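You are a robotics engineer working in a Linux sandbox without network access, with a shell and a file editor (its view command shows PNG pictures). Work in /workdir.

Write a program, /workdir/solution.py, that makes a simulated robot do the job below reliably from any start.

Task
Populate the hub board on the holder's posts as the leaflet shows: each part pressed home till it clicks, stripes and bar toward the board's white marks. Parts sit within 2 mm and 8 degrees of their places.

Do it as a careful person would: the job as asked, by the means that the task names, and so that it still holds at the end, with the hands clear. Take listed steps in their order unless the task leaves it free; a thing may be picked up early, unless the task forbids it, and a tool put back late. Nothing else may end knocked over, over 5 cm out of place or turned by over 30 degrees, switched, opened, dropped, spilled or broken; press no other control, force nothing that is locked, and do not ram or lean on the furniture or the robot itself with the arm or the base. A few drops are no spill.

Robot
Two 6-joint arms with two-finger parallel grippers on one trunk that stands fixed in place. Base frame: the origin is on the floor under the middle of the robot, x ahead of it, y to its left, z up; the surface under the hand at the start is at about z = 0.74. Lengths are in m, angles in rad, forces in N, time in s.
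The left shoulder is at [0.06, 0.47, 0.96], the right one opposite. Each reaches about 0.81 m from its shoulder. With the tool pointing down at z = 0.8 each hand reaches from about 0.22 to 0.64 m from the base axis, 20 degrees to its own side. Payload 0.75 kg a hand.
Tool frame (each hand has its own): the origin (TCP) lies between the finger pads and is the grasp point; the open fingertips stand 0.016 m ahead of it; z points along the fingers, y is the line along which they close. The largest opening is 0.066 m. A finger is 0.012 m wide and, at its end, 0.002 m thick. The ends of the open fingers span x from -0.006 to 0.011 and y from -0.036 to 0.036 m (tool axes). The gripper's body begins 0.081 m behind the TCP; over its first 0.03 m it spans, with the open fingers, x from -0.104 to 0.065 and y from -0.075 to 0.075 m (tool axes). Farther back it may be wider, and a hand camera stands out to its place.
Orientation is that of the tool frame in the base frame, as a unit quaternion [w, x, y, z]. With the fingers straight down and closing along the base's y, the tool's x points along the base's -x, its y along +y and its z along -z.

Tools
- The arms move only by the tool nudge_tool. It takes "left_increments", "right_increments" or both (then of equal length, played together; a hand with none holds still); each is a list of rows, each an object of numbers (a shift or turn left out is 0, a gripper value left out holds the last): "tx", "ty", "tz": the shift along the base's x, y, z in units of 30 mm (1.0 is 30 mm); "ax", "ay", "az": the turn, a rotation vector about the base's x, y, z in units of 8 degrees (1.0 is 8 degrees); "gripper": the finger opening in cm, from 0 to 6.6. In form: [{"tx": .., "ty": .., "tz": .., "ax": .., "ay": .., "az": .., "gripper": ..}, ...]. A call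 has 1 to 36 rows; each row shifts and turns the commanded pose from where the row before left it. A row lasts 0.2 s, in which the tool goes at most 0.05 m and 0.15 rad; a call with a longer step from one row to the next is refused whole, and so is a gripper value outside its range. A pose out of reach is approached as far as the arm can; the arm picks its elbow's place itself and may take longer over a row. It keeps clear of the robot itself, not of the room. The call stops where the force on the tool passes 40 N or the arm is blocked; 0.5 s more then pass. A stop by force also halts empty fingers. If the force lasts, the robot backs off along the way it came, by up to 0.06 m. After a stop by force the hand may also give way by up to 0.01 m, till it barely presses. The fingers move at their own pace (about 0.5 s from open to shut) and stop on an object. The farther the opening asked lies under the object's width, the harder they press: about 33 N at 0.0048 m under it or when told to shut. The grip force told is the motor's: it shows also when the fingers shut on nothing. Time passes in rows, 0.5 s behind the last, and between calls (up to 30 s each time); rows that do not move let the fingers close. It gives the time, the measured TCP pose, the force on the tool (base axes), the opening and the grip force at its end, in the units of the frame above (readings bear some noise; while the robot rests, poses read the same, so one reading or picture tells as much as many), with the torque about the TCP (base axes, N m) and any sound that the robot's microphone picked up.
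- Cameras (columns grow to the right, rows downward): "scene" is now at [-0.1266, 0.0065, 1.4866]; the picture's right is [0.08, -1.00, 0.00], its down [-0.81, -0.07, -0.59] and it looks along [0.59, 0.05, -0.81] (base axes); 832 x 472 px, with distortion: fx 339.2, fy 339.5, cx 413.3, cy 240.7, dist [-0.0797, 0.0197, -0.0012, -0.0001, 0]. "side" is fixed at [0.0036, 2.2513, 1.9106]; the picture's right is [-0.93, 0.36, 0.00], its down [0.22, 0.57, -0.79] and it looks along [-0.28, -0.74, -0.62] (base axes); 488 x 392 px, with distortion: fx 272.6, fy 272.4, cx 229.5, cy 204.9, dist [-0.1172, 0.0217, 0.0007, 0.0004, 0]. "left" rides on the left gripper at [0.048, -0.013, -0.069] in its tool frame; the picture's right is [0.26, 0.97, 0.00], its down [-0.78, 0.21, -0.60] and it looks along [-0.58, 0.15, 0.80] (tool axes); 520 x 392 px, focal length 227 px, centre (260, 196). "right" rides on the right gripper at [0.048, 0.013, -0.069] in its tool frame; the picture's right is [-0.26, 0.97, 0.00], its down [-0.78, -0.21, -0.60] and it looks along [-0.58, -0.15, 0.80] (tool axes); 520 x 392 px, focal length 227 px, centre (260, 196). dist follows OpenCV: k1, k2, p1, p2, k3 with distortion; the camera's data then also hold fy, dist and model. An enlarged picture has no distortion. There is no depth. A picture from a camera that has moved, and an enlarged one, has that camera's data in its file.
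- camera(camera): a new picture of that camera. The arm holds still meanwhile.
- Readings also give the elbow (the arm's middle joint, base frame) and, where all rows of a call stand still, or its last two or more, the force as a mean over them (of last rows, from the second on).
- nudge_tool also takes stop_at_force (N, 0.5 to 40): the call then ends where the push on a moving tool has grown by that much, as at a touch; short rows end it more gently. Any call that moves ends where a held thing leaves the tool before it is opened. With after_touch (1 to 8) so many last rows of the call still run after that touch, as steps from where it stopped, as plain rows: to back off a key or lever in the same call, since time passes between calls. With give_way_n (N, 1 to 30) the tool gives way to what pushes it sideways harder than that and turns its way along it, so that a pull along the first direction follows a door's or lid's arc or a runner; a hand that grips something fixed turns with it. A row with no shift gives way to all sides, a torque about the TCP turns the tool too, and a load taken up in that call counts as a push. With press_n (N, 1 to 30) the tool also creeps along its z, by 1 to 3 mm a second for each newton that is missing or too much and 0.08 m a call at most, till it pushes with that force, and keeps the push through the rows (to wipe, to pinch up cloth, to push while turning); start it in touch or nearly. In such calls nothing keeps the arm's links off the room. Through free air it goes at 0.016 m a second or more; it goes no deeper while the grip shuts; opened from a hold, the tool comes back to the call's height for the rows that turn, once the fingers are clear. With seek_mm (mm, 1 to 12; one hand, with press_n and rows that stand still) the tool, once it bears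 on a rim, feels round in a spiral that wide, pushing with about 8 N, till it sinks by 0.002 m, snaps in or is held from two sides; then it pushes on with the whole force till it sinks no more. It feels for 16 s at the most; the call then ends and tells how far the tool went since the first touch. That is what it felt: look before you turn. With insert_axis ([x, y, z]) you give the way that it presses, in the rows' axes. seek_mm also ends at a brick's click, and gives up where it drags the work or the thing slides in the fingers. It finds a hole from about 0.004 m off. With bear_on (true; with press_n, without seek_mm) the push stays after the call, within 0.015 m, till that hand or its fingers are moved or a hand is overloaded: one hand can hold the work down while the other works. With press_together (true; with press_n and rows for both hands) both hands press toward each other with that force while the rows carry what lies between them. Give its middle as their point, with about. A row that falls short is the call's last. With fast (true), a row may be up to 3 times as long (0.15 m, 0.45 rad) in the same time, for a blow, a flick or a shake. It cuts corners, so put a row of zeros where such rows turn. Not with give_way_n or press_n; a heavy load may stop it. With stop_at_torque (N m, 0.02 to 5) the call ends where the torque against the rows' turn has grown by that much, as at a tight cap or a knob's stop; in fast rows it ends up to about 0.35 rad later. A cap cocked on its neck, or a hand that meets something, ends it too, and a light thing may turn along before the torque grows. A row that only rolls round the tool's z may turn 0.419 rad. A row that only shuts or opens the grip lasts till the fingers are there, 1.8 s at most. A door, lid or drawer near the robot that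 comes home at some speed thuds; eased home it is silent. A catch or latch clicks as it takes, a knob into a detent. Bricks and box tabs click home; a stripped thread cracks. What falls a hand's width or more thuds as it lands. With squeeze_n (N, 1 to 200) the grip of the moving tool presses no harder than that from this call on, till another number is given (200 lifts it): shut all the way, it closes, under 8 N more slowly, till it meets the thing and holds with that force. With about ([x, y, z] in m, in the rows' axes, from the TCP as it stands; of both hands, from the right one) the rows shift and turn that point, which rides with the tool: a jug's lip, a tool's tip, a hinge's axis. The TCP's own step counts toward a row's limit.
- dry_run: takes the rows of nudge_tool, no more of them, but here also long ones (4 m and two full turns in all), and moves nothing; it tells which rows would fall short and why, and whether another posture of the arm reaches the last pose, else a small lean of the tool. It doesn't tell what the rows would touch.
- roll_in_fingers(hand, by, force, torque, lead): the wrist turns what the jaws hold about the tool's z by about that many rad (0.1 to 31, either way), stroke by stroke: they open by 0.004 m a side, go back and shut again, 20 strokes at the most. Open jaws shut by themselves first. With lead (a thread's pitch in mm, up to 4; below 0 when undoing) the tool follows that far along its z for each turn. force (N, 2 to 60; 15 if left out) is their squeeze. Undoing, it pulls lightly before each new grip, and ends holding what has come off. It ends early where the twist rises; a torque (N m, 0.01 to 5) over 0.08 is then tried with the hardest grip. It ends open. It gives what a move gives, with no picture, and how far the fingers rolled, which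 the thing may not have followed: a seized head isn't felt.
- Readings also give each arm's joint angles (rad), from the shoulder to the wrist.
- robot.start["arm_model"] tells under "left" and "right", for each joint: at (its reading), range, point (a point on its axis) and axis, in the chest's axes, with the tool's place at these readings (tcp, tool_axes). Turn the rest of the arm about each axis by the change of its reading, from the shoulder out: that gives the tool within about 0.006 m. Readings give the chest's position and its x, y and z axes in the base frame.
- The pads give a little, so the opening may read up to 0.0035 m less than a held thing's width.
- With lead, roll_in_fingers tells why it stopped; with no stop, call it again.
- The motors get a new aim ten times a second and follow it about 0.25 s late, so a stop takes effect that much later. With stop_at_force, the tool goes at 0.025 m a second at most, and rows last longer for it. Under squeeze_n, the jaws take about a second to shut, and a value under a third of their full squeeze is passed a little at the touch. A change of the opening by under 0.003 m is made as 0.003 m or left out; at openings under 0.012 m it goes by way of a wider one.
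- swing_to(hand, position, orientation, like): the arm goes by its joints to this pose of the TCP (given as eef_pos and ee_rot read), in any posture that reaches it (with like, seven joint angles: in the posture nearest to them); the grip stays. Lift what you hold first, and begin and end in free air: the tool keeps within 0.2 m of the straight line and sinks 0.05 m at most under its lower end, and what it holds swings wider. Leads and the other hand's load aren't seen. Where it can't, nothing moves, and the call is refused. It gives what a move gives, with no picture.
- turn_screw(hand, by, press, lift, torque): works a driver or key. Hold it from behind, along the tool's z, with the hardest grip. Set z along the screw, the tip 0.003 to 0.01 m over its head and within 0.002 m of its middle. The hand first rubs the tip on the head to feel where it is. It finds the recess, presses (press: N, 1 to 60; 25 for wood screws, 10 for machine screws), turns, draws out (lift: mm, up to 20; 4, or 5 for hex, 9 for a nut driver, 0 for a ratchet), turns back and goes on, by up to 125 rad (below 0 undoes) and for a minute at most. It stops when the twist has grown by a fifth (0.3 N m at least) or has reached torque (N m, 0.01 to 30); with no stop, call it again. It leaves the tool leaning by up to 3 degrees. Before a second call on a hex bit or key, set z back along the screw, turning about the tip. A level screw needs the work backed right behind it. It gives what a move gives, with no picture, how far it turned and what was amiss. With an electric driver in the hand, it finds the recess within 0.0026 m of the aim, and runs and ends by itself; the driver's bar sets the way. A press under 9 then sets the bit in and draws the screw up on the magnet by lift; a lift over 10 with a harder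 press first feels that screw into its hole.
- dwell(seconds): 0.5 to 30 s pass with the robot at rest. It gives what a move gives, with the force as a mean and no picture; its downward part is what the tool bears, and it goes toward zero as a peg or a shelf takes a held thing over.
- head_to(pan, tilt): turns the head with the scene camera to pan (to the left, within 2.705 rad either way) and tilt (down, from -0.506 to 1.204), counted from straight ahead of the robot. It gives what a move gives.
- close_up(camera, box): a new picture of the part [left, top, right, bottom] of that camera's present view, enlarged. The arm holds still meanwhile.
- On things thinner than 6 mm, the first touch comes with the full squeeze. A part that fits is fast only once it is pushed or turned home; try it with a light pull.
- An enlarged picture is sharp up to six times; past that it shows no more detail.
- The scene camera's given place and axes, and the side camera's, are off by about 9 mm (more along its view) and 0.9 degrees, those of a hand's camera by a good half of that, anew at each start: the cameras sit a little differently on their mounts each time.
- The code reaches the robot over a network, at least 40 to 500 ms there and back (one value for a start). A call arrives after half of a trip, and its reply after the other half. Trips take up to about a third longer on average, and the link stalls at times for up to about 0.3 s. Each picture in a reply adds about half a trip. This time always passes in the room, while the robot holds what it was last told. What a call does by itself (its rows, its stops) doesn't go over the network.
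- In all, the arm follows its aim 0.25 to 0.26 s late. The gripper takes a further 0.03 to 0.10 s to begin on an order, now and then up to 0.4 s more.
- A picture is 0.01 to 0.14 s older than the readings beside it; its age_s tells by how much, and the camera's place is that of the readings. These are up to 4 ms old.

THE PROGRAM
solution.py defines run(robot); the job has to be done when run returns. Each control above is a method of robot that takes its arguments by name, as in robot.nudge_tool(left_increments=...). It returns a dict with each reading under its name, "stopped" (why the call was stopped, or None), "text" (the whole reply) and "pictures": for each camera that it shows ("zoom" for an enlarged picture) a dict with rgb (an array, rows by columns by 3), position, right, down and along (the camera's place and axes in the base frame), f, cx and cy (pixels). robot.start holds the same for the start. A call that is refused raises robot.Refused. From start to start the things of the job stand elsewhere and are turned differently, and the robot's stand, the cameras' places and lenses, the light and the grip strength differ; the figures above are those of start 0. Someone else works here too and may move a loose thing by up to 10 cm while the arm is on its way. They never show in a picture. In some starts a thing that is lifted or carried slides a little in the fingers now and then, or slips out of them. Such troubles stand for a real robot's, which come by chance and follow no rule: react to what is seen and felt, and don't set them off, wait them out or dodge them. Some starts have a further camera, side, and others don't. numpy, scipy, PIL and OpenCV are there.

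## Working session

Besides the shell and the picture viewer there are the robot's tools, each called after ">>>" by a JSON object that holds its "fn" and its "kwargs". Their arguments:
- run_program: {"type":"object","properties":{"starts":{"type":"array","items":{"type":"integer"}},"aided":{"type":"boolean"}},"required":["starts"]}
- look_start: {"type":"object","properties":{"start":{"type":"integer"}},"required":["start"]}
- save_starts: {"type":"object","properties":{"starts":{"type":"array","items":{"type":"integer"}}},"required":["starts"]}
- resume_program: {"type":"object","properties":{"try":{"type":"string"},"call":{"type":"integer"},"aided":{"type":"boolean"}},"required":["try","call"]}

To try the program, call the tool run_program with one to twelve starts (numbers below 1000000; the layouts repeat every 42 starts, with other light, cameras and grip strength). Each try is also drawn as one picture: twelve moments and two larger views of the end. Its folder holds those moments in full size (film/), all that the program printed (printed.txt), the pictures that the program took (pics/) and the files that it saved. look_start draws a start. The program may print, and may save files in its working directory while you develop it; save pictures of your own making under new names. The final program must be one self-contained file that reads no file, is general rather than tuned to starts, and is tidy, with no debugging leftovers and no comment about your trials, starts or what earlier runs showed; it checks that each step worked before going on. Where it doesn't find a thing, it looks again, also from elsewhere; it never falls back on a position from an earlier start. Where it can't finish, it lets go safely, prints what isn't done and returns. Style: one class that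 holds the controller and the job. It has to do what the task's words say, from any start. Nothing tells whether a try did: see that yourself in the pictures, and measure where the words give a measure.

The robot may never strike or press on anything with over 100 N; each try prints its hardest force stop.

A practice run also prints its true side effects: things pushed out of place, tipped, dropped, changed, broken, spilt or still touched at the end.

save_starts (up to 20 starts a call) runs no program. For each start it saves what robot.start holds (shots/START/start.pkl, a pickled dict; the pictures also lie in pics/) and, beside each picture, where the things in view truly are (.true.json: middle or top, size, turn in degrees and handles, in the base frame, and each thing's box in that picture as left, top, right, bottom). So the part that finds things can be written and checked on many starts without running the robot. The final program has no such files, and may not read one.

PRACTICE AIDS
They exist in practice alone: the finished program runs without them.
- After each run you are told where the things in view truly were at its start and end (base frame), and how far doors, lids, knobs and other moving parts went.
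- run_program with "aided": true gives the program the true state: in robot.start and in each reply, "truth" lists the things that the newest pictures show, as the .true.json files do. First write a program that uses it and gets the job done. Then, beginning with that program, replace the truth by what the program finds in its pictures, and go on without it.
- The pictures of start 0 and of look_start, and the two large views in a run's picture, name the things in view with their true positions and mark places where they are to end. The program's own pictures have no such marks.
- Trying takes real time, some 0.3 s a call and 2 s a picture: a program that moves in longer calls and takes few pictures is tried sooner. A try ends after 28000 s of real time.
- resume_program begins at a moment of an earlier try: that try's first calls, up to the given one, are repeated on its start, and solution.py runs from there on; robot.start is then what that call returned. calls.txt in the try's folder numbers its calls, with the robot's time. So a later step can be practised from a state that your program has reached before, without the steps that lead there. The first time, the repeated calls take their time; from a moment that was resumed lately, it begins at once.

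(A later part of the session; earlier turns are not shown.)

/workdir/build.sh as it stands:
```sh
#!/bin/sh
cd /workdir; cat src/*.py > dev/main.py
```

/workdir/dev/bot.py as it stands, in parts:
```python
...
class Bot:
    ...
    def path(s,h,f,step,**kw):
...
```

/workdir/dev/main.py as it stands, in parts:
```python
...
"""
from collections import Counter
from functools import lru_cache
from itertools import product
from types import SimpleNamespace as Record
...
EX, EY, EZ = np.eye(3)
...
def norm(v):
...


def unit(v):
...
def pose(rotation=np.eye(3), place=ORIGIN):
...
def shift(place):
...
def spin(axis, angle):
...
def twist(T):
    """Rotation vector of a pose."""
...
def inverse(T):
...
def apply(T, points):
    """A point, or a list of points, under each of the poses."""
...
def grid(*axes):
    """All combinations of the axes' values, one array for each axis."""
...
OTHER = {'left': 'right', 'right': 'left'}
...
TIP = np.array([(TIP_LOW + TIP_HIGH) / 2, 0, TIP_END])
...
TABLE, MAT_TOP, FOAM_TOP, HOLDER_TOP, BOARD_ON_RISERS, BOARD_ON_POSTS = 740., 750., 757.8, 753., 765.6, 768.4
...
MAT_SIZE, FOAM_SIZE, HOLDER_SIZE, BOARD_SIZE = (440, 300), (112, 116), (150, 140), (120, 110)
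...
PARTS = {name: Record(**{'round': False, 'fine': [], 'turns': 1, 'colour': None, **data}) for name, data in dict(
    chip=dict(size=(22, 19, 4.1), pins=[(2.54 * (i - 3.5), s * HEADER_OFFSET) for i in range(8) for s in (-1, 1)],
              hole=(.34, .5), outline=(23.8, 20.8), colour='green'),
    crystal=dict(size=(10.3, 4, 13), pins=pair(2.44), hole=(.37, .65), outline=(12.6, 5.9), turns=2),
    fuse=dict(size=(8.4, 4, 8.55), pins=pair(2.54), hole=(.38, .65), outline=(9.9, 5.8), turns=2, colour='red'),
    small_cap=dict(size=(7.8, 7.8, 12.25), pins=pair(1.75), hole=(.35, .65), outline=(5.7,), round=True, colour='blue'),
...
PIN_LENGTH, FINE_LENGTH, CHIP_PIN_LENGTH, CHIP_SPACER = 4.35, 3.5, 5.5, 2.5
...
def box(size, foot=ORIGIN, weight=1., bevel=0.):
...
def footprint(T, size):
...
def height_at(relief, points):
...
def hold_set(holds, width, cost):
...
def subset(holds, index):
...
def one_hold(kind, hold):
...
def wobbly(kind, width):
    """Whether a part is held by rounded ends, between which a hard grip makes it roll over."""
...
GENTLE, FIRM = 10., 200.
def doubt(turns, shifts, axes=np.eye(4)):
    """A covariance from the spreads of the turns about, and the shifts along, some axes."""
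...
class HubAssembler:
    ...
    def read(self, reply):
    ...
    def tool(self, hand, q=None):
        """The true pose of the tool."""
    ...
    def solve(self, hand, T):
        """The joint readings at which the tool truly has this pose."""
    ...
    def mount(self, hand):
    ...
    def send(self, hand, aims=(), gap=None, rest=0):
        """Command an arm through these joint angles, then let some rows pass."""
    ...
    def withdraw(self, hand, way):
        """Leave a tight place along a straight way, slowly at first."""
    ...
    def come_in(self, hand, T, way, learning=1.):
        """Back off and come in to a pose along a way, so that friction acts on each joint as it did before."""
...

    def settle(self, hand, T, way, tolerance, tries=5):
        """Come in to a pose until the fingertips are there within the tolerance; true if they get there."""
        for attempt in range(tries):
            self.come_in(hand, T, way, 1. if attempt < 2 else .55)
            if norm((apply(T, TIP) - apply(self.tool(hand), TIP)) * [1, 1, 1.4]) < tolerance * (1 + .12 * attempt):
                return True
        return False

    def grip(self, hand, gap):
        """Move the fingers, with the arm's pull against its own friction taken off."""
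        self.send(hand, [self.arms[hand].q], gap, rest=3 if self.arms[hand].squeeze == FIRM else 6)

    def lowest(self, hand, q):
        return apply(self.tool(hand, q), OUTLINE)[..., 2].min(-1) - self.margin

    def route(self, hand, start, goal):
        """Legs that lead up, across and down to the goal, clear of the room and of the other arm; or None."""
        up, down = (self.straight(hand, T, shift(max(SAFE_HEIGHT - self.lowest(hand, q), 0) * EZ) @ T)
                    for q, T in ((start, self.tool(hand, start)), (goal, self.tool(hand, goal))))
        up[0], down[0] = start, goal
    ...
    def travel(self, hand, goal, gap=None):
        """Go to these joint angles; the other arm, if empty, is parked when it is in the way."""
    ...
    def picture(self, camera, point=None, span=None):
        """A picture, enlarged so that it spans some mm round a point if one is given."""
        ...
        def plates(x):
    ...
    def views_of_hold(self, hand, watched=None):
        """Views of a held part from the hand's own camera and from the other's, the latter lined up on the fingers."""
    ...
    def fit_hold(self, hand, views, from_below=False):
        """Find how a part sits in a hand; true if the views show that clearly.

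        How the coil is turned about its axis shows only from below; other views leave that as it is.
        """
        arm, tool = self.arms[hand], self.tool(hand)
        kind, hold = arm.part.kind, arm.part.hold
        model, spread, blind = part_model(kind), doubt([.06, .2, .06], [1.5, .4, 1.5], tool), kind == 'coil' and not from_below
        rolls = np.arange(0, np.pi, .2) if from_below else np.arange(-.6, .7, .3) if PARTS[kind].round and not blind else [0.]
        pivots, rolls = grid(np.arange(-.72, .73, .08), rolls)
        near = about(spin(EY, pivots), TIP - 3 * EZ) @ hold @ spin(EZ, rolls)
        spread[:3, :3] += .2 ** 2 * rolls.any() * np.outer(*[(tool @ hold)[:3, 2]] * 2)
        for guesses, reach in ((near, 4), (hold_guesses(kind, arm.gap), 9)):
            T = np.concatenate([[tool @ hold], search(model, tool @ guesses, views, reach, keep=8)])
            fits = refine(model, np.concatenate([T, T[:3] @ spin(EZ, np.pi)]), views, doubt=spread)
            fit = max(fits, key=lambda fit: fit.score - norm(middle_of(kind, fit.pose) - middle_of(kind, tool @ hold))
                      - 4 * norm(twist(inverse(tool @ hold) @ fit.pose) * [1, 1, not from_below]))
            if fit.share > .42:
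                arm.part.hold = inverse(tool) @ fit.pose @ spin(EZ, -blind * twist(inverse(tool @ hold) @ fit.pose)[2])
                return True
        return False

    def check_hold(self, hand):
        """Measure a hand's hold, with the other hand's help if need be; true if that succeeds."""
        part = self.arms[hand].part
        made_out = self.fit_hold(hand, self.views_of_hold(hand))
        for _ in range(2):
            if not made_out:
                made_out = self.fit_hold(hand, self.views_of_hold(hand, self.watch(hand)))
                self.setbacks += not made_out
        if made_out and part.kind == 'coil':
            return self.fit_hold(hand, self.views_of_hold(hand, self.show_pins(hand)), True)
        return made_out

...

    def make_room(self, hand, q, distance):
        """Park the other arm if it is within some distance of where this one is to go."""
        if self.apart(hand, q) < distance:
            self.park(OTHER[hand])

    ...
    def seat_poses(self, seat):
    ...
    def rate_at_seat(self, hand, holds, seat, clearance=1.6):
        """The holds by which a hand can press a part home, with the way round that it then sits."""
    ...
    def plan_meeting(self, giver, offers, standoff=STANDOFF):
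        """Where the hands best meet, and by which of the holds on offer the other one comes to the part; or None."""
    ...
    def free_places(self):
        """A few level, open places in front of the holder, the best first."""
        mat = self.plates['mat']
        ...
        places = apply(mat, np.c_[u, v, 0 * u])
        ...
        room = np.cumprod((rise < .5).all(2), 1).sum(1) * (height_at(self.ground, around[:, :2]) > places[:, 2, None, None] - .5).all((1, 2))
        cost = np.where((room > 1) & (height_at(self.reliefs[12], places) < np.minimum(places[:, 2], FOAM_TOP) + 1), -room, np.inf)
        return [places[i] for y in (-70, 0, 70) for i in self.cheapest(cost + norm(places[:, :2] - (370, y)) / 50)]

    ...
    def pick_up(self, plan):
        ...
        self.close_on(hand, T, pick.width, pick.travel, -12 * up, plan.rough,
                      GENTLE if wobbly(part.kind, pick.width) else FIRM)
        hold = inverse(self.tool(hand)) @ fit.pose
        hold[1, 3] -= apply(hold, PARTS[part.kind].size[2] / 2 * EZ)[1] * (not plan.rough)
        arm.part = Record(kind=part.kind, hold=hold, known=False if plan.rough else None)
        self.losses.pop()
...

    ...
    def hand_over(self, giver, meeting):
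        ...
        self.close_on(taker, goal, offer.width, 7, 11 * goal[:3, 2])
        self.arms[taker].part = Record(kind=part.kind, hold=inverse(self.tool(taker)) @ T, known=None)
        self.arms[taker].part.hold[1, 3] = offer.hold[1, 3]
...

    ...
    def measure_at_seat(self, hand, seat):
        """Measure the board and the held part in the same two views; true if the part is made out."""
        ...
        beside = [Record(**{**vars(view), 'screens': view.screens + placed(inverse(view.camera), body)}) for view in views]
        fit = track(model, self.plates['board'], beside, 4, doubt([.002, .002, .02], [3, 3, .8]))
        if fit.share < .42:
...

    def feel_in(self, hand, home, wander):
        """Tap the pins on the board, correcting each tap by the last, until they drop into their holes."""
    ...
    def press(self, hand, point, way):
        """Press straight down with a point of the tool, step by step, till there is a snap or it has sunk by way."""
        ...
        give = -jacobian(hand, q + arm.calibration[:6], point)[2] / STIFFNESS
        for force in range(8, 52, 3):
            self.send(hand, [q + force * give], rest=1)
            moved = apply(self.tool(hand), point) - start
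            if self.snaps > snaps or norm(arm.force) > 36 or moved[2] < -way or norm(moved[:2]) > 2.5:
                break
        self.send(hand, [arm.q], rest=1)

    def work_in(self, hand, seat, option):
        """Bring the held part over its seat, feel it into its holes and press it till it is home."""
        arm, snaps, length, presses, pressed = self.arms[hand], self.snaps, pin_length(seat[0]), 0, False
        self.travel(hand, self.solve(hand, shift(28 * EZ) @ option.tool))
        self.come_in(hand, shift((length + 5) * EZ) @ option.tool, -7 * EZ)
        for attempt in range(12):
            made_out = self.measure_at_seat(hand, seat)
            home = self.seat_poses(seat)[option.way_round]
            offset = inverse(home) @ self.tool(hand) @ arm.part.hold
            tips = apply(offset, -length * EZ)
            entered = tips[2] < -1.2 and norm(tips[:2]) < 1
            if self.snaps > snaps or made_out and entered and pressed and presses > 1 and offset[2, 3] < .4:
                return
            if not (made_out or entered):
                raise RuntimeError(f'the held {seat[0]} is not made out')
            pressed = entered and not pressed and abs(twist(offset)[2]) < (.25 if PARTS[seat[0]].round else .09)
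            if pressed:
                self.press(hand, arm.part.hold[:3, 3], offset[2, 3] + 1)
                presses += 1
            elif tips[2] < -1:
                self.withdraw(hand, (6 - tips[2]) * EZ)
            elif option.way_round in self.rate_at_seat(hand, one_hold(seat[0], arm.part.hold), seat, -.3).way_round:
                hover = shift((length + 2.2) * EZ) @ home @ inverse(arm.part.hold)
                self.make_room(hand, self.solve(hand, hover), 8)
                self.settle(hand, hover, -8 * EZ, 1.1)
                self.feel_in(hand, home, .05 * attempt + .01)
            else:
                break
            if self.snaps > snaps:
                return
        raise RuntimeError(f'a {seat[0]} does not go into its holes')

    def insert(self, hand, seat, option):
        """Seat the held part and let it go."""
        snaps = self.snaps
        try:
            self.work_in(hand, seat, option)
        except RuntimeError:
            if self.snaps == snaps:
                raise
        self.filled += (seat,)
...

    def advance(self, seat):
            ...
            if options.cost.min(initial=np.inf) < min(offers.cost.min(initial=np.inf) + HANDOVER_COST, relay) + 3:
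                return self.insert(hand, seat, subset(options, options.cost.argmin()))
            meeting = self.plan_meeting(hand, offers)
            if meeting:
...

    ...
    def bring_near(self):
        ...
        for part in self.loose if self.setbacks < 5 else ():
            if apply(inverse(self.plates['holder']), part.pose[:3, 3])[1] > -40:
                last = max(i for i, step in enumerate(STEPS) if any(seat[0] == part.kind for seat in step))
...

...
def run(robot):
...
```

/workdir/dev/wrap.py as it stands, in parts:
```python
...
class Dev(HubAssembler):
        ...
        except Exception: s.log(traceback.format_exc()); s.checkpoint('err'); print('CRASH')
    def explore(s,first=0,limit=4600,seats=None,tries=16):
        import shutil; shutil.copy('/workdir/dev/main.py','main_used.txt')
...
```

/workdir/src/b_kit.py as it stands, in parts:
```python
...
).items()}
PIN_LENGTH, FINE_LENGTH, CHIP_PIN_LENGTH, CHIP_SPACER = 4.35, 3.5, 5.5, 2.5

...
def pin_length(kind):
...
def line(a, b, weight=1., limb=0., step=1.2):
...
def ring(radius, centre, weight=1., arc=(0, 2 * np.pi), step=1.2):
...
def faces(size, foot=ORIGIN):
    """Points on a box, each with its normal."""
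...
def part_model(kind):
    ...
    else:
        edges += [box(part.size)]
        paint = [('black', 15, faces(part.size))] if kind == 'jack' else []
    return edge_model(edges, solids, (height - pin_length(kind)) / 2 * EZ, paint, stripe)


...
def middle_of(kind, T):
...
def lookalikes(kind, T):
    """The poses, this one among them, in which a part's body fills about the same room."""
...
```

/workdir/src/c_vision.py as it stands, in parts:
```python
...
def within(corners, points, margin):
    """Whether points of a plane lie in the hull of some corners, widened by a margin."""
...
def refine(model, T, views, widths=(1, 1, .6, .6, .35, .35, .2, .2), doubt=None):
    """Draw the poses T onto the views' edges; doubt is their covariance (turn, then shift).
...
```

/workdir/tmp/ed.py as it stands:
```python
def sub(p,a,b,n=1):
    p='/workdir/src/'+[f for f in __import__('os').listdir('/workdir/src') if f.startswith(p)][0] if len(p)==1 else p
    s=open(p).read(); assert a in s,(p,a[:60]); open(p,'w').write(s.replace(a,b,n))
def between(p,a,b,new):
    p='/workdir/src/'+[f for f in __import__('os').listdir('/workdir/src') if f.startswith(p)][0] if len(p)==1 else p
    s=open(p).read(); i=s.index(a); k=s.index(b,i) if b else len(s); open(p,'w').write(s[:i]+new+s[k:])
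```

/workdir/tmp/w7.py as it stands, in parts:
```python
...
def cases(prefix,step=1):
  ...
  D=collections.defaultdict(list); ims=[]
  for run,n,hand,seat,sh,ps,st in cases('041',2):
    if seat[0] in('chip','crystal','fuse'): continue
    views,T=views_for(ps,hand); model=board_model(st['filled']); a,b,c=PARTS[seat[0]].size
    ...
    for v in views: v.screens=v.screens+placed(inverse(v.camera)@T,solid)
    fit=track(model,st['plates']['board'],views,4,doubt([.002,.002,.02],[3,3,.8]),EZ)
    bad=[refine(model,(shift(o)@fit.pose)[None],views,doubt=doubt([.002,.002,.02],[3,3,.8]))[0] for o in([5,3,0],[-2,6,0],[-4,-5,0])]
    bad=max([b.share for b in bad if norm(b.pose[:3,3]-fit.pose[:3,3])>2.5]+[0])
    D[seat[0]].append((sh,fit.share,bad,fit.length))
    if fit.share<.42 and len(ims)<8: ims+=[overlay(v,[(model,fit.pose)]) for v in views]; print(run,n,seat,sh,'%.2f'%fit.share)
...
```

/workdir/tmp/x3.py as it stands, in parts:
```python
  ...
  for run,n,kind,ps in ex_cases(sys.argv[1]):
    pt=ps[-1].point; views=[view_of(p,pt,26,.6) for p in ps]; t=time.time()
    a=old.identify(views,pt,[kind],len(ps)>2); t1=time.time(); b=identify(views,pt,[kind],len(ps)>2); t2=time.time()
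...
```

View /workdir/tmp/m.png

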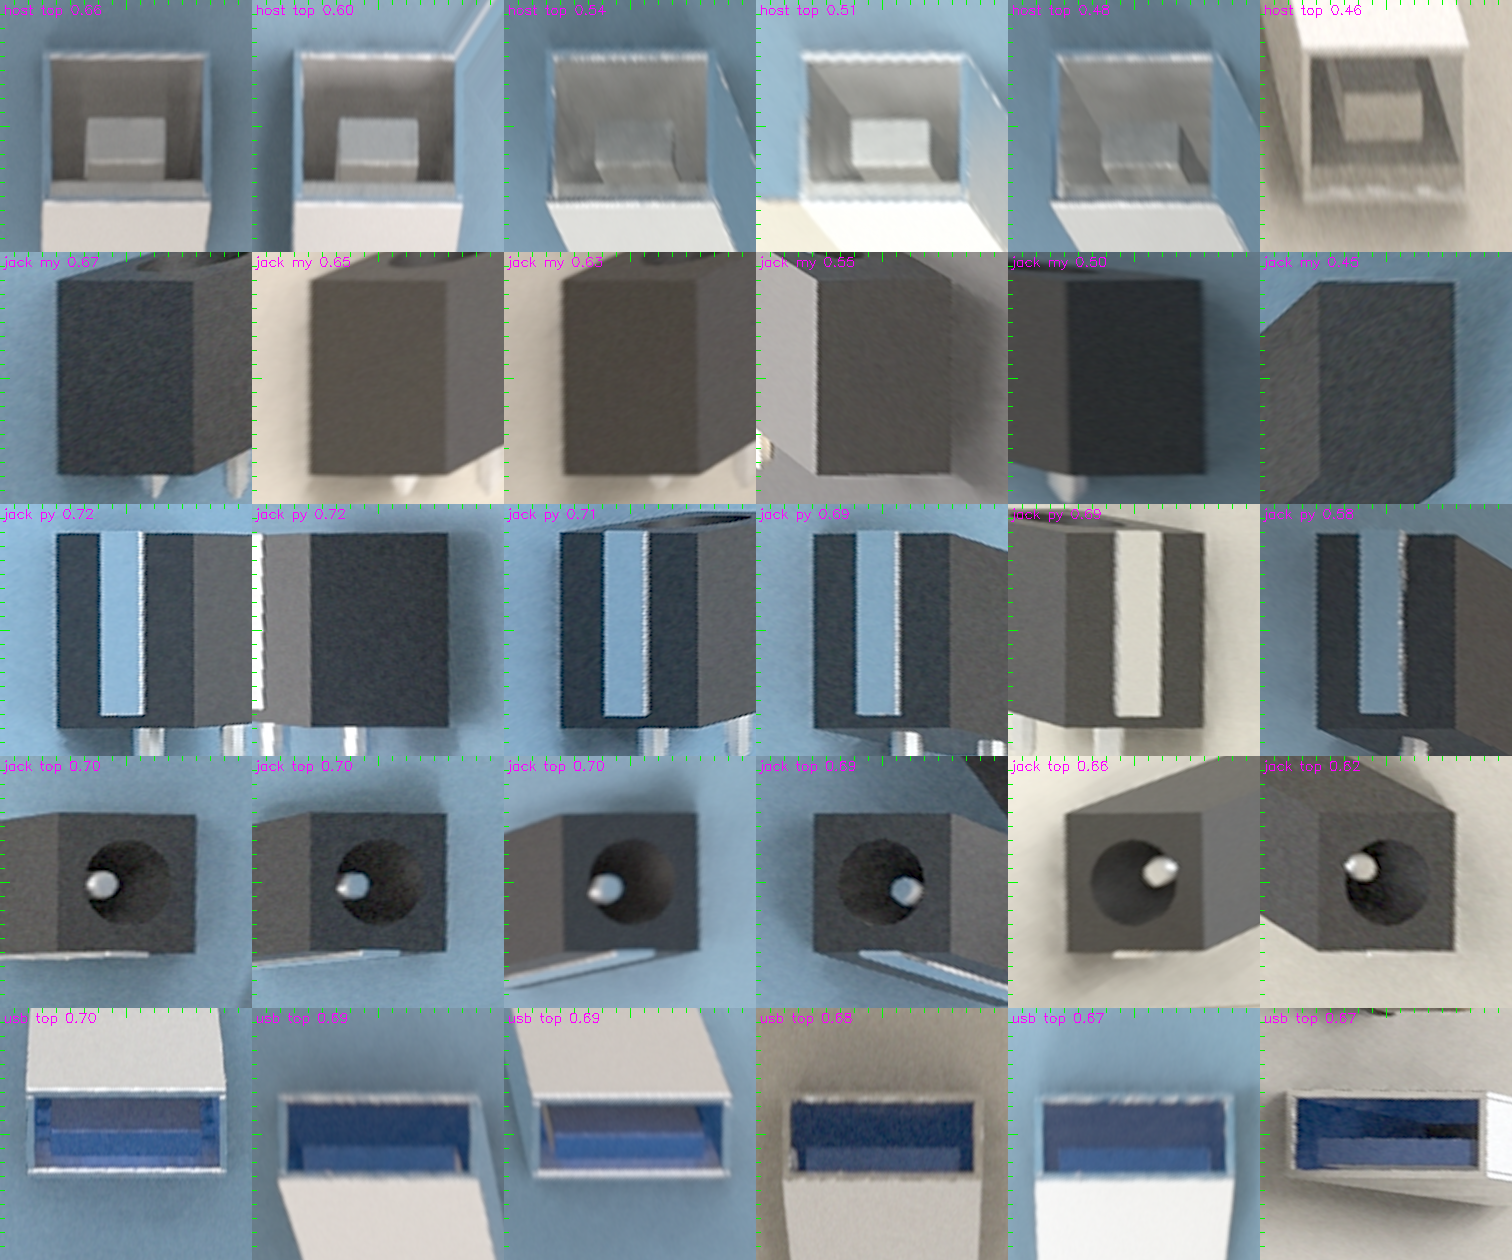

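```bash
cd /workdir && cat > tmp/e2.py <<'E'
import sys; sys.path.insert(0,'/workdir/tmp')
from ed import *
sub('a','from collections import Counter\n','from collections import Counter\nfrom contextlib import suppress\n')
sub('b','''    else:
        edges += [box(part.size)]
        paint = [('black', 15, faces(part.size))] if kind == 'jack' else []
''','''    elif kind == 'jack':
        edges += [box(part.size), ring(3., height * EZ, .6)]
        edges += [line((x, depth / 2 + .15, 1), (x, depth / 2 + .15, height), 1.3) for x in (-1.5, 1.5)]
        paint = [('black', 15, faces(part.size))]
    else:
        edges += [box(part.size)]
''')
sub('b',"PIN_LENGTH, FINE_LENGTH,","KEYED = ('jack', 'host', 'usb')\nPIN_LENGTH, FINE_LENGTH,")
between('e','    def settle(','    def grip(','''    def settle(self, hand, T, way, tolerance, tries=5):
        """Come in to a pose until the fingertips are there within the tolerance; true if they get there.

        A bump teaches nothing about the arm's bias, and the second one ends the attempt.
        """
        arm, bumps = self.arms[hand], 0
        for attempt in range(tries):
            bias = arm.bias
            self.come_in(hand, T, way, 1. if attempt < 2 else .55)
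            miss = apply(T, TIP) - apply(self.tool(hand), TIP)
            if norm(miss * [1, 1, 1.4]) < tolerance * (1 + .12 * attempt):
                return True
            if miss @ unit(way) > 2.5 and arm.force @ unit(way) < -10:
                arm.bias, bumps = bias, bumps + 1
                if bumps == 2:
                    break
        return False

''')
sub('g','''            fits = refine(model, np.concatenate([T, T[:3] @ spin(EZ, np.pi)]), views, doubt=spread)''',
'''            fits = refine(model, np.concatenate([T, *lookalikes(kind, T[:2, None])]), views, doubt=spread)''')
sub('g','[1, 1, not from_below]))','[1, 1, 1 - .7 * from_below]))')
sub('g','''        rolls = np.arange(0, np.pi, .2) if from_below else np.arange(-.6, .7, .3) if PARTS[kind].round and not blind else [0.]
''','''        rolls = [0.] if blind or not PARTS[kind].round else np.arange(0, np.pi, .2) if from_below else np.arange(-.6, .7, .3)
''')
between('g',"        if made_out and part.kind == 'coil':","    def make_room(",'''        return self.check_pins(hand) if made_out and part.kind == 'coil' else made_out

    def check_pins(self, hand):
        """Measure a hold with the part's pins turned toward the other hand's camera; true if that succeeds."""
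        other, part = OTHER[hand], self.arms[hand].part
        around, slant = grid(np.arange(12) * np.pi / 6, (.55, .7))
        views = self.mount(other) @ spin(EX, .4) @ shift(150 * EZ) @ spin(EZ, around) @ spin(EX, slant)
        meeting = self.plan_meeting(hand, hold_set(views, 0., 0.), 0)
        if meeting is None:
            return False
        self.make_room(hand, meeting.q, 50)
        self.travel(hand, meeting.q)
        T = self.tool(hand) @ part.hold
        self.travel(other, self.solve(other, T @ inverse(meeting.offer.hold)), 66)
        return self.fit_hold(hand, self.views_of_hold(hand, self.picture(other, middle_of(part.kind, T), 46)), True)

''')
sub('g','''        cost = np.where((room > 1) & (height_at(self.reliefs[12], places) < np.minimum(places[:, 2], FOAM_TOP) + 1), -room, np.inf)
''','''        taken = (within(footprint(self.plates['holder'], HOLDER_SIZE)[:, :2], places[:, :2], 14)
                 | (height_at(self.reliefs[12], places) > np.minimum(places[:, 2], FOAM_TOP) + 1))
        cost = np.where((room > 1) & ~taken, -room, np.inf)
''')
sub('g',"GENTLE if wobbly(part.kind, pick.width) else FIRM)","GENTLE if plan.rough or wobbly(part.kind, pick.width) else FIRM)")
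sub('g',"hold=hold, known=False if plan.rough else None)","hold=hold, known=False if plan.rough else None, pins_seen=False)")
sub('g',"hold=inverse(self.tool(taker)) @ T, known=None)","hold=inverse(self.tool(taker)) @ T, known=None, pins_seen=part.pins_seen)")
sub('g',"doubt([.002, .002, .02], [3, 3, .8])","doubt([.002, .002, .02], [3, 3, 1.5])")
sub('g','''        for force in range(8, 52, 3):
            self.send(hand, [q + force * give], rest=1)
            moved = apply(self.tool(hand), point) - start
            if self.snaps > snaps or norm(arm.force) > 36 or moved[2] < -way or norm(moved[:2]) > 2.5:
                break
''','''        with suppress(RuntimeError):
            for force in range(8, 52, 3):
                self.send(hand, [q + force * give], rest=1)
                moved = apply(self.tool(hand), point) - start
                if self.snaps > snaps or norm(arm.force) > 36 or moved[2] < -way or norm(moved[:2]) > 2.5:
                    break
''')
between('g','    def work_in(','    def insert(','''    def work_in(self, hand, seat, option):
        """Bring the held part over its seat, feel it into its holes and press it till it is home.

        A part that stands in its holes but resists is gripped anew, so that it can straighten.
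        """
        arm, snaps, length, presses = self.arms[hand], self.snaps, pin_length(seat[0]), 0
        self.travel(hand, self.solve(hand, shift(28 * EZ) @ option.tool))
        self.come_in(hand, shift((length + 5) * EZ) @ option.tool, -7 * EZ)
        for attempt in range(12):
            made_out = self.measure_at_seat(hand, seat)
            home = self.seat_poses(seat)[option.way_round]
            offset = inverse(home) @ self.tool(hand) @ arm.part.hold
            tips = apply(offset, -length * EZ)
            entered = tips[2] < -1.2 and norm(tips[:2]) < 1
            if self.snaps > snaps or made_out and entered and presses == 2 and offset[2, 3] < .4:
                return
            if not (made_out or entered):
                raise RuntimeError(f'the held {seat[0]} is not made out')
            if presses and entered and tips[2] < -2:
                self.grip(hand, arm.gap + 4)
                self.grip(hand, 0)
            if entered and presses < 2 and abs(twist(offset)[2]) < (.25 if PARTS[seat[0]].round else .09):
                self.press(hand, arm.part.hold[:3, 3], offset[2, 3] + 1)
                presses += 1
            elif tips[2] < -1:
                self.withdraw(hand, (6 - tips[2]) * EZ)
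                presses = 0
            elif option.way_round in self.rate_at_seat(hand, one_hold(seat[0], arm.part.hold), seat, -.3).way_round:
                hover = shift((length + 2.2) * EZ) @ home @ inverse(arm.part.hold)
                self.make_room(hand, self.solve(hand, hover), 8)
                self.settle(hand, hover, -8 * EZ, 1.1)
                self.feel_in(hand, home, .05 * attempt + .01)
                presses = 0
            else:
                raise RuntimeError(f'the hold of a {seat[0]} does not suit its seat')
            if self.snaps > snaps:
                return
        arm.part.known = False
        raise RuntimeError(f'a {seat[0]} does not go into its holes')

''')
sub('g','''                return self.insert(hand, seat, subset(options, options.cost.argmin()))
''','''                if kind in KEYED and not part.pins_seen:
                    part.known = part.pins_seen = self.check_pins(hand)
                    return False
                return self.insert(hand, seat, subset(options, options.cost.argmin()))
''')
sub('g',"part.pose[:3, 3])[1] > -40:","part.pose[:3, 3])[1] > -75:")
E
python3 tmp/e2.py && ./build.sh && python3 - <<'E'
import re
s=open('/workdir/tmp/w7.py').read().replace(",EZ)\n",")\n").replace("[3,3,.8]","[3,3,1.5]").replace("cases('041',2)","cases(sys.argv[1],int(sys.argv[2]))").replace("if seat[0] in('chip','crystal','fuse'): continue","")
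s=s.replace("    D[seat[0]]","    print(run[4:],n,seat[0],hand[0],'%.2f -> %.2f'%(sh,fit.share),(fit.pose-st['plates']['board'])[:3,3]) if sh<.55 and seat[0] in('chip','crystal','fuse','small_cap') else 0\n    D[seat[0]]")
open('/workdir/tmp/w7.py','w').write(s)
E
(python3 tmp/w7.py 041_start24 1 > tmp/a.txt; ) & (cat > tmp/x6.py <<'E'
exec(open('/workdir/tmp/x3.py').read().replace("    pt=ps[-1].point;","    if kind!='jack': continue\n    pt=ps[-1].point;"))
E
python3 tmp/x6.py 041 > tmp/b.txt); wait; cat tmp/a.txt tmp/b.txt
```

```text
start24 357 chip l 0.51 -> 0.72 [ 0.08 -0.16  0.02]
start24 645 fuse r 0.46 -> 0.62 [-0.65  0.42  0.35]
start24 790 small_cap r 0.45 -> 0.69 [-0.49  0.21  1.01]
start24 802 small_cap r 0.39 -> 0.66 [0.1  0.35 0.9 ]
start24 811 small_cap r 0.46 -> 0.71 [ 0.44 -0.33  1.15]
start24 828 small_cap r 0.40 -> 0.69 [0.73 0.01 1.26]
start24 1065 small_cap r 0.47 -> 0.74 [ 0.65 -0.12  0.64]
start24 1107 small_cap r 0.37 -> 0.77 [-0.06 -0.01  0.31]
start24 1297 small_cap l 0.54 -> 0.69 [-0.05 -1.02 -0.32]
chip 2 [0.51 0.53 0.61 0.71] [0.72 0.72 0.72 0.72] [0.24 0.24 0.25 0.25] [238.31 246.24 278.   317.7 ]
crystal 2 [0.58 0.58 0.6  0.62] [0.68 0.68 0.68 0.68] [0.14 0.15 0.16 0.17] [417.87 427.26 464.82 511.78]
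fuse 10 [0.46 0.63 0.66 0.72] [0.62 0.69 0.71 0.75] [0.08 0.08 0.1  0.12] [386.93 399.81 507.77 732.26]
small_cap 12 [0.37 0.39 0.5  0.72] [0.66 0.69 0.72 0.79] [0.1  0.1  0.14 0.17] [161.06 171.03 240.23 519.26]
coil 2 [0.52 0.53 0.58 0.65] [0.74 0.74 0.74 0.74] [0.16 0.16 0.17 0.18] [146.64 163.04 228.62 310.6 ]
large_cap 2 [0.5  0.5  0.5  0.51] [0.64 0.64 0.67 0.7 ] [0.14 0.15 0.16 0.17] [271.45 273.43 281.33 291.21]
jack 4 [0.26 0.27 0.39 0.62] [0.58 0.59 0.64 0.71] [0.13 0.14 0.19 0.21] [116.95 118.23 170.34 248.84]
host 4 [0.39 0.45 0.6  0.67] [0.6  0.61 0.62 0.71] [0.1  0.1  0.11 0.17] [118.77 139.89 190.56 197.75]
usb 4 [0.32 0.33 0.36 0.39] [0.7  0.7  0.73 0.75] [0.13 0.13 0.14 0.14] [254.01 254.25 256.72 293.27]
start0 115 jack 2 60/0.73 -> 69/0.73 margin 33  0.5 0.6
start0 1335 jack 3 56/0.74 -> 70/0.73 margin 16 CHANGED [-0.01  0.   -1.58] 1.8 3.7
start10 102 jack 2 56/0.70 -> 70/0.73 margin 28  0.6 0.7
start10 1147 jack 2 66/0.79 -> 73/0.76 margin 16  0.3 0.6
start11 97 jack 2 58/0.67 -> 67/0.69 margin 29  0.5 0.6
start11 1176 jack 2 59/0.77 -> 69/0.74 margin 22  0.3 0.7
start2 80 jack 2 66/0.75 -> 74/0.73 margin 24  0.4 0.6
start24 126 jack 2 61/0.74 -> 68/0.72 margin 22  0.3 0.6
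start24 1647 jack 2 68/0.76 -> 80/0.77 margin 60  0.4 0.6
start31 79 jack 2 66/0.81 -> 80/0.82 margin 33  0.3 0.5
start31 1232 jack 2 62/0.76 -> 78/0.75 margin 30  0.2 0.5
start33 110 jack 2 64/0.77 -> 77/0.78 margin 22  0.2 0.4
start33 1194 jack 2 59/0.72 -> 76/0.73 margin 31  0.2 0.5
start7 110 jack 2 67/0.75 -> 85/0.76 margin 35  0.3 0.4
start7 1542 jack 2 47/0.69 -> 63/0.73 margin 36  0.2 0.4
start7 1826 jack 2 45/0.69 -> 54/0.69 margin 6  0.2 0.4Traceback (most recent call last):
  File "/workdir/tmp/w7.py", line 35, in <module>
    show(ims,4)
    ~~~~^^^^^^^
  File "/workdir/dev/dbg.py", line 21, in show
    def show(ims,cols,w=None,labels=None,name='m'): cv2.imwrite('/workdir/tmp/%s.png'%name,mont(ims,cols,w,labels))
                                                                                           ~~~~^^^^^^^^^^^^^^^^^^^
  File "/workdir/tmp/mont.py", line 4, in mont
    H=max(i.shape[0] for i in ims); W=max(i.shape[1] for i in ims)
ValueError: max() iterable argument is empty
```

```bash
cd /workdir && sed -i 's/limit=4600/limit=6500/; s/tries=16)/tries=20)/' dev/wrap.py && python3 tmp/w5.py 2>&1 | tail -5; df -h /workdir | tail -1; du -sh runs
```

```text
Traceback (most recent call last):
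  File "/workdir/tmp/w5.py", line 14, in <module>
    P=j.show_pins(hand); T=j.tool(hand)@j.arms[hand].part.hold; L=j.lens(OTHER[hand]); eye=L.camera[:3,3]
      ^^^^^^^^^^^
AttributeError: 'HubAssembler' object has no attribute 'show_pins'
/dev/vda        252G   13G   69G  16% /
11G	runs
```

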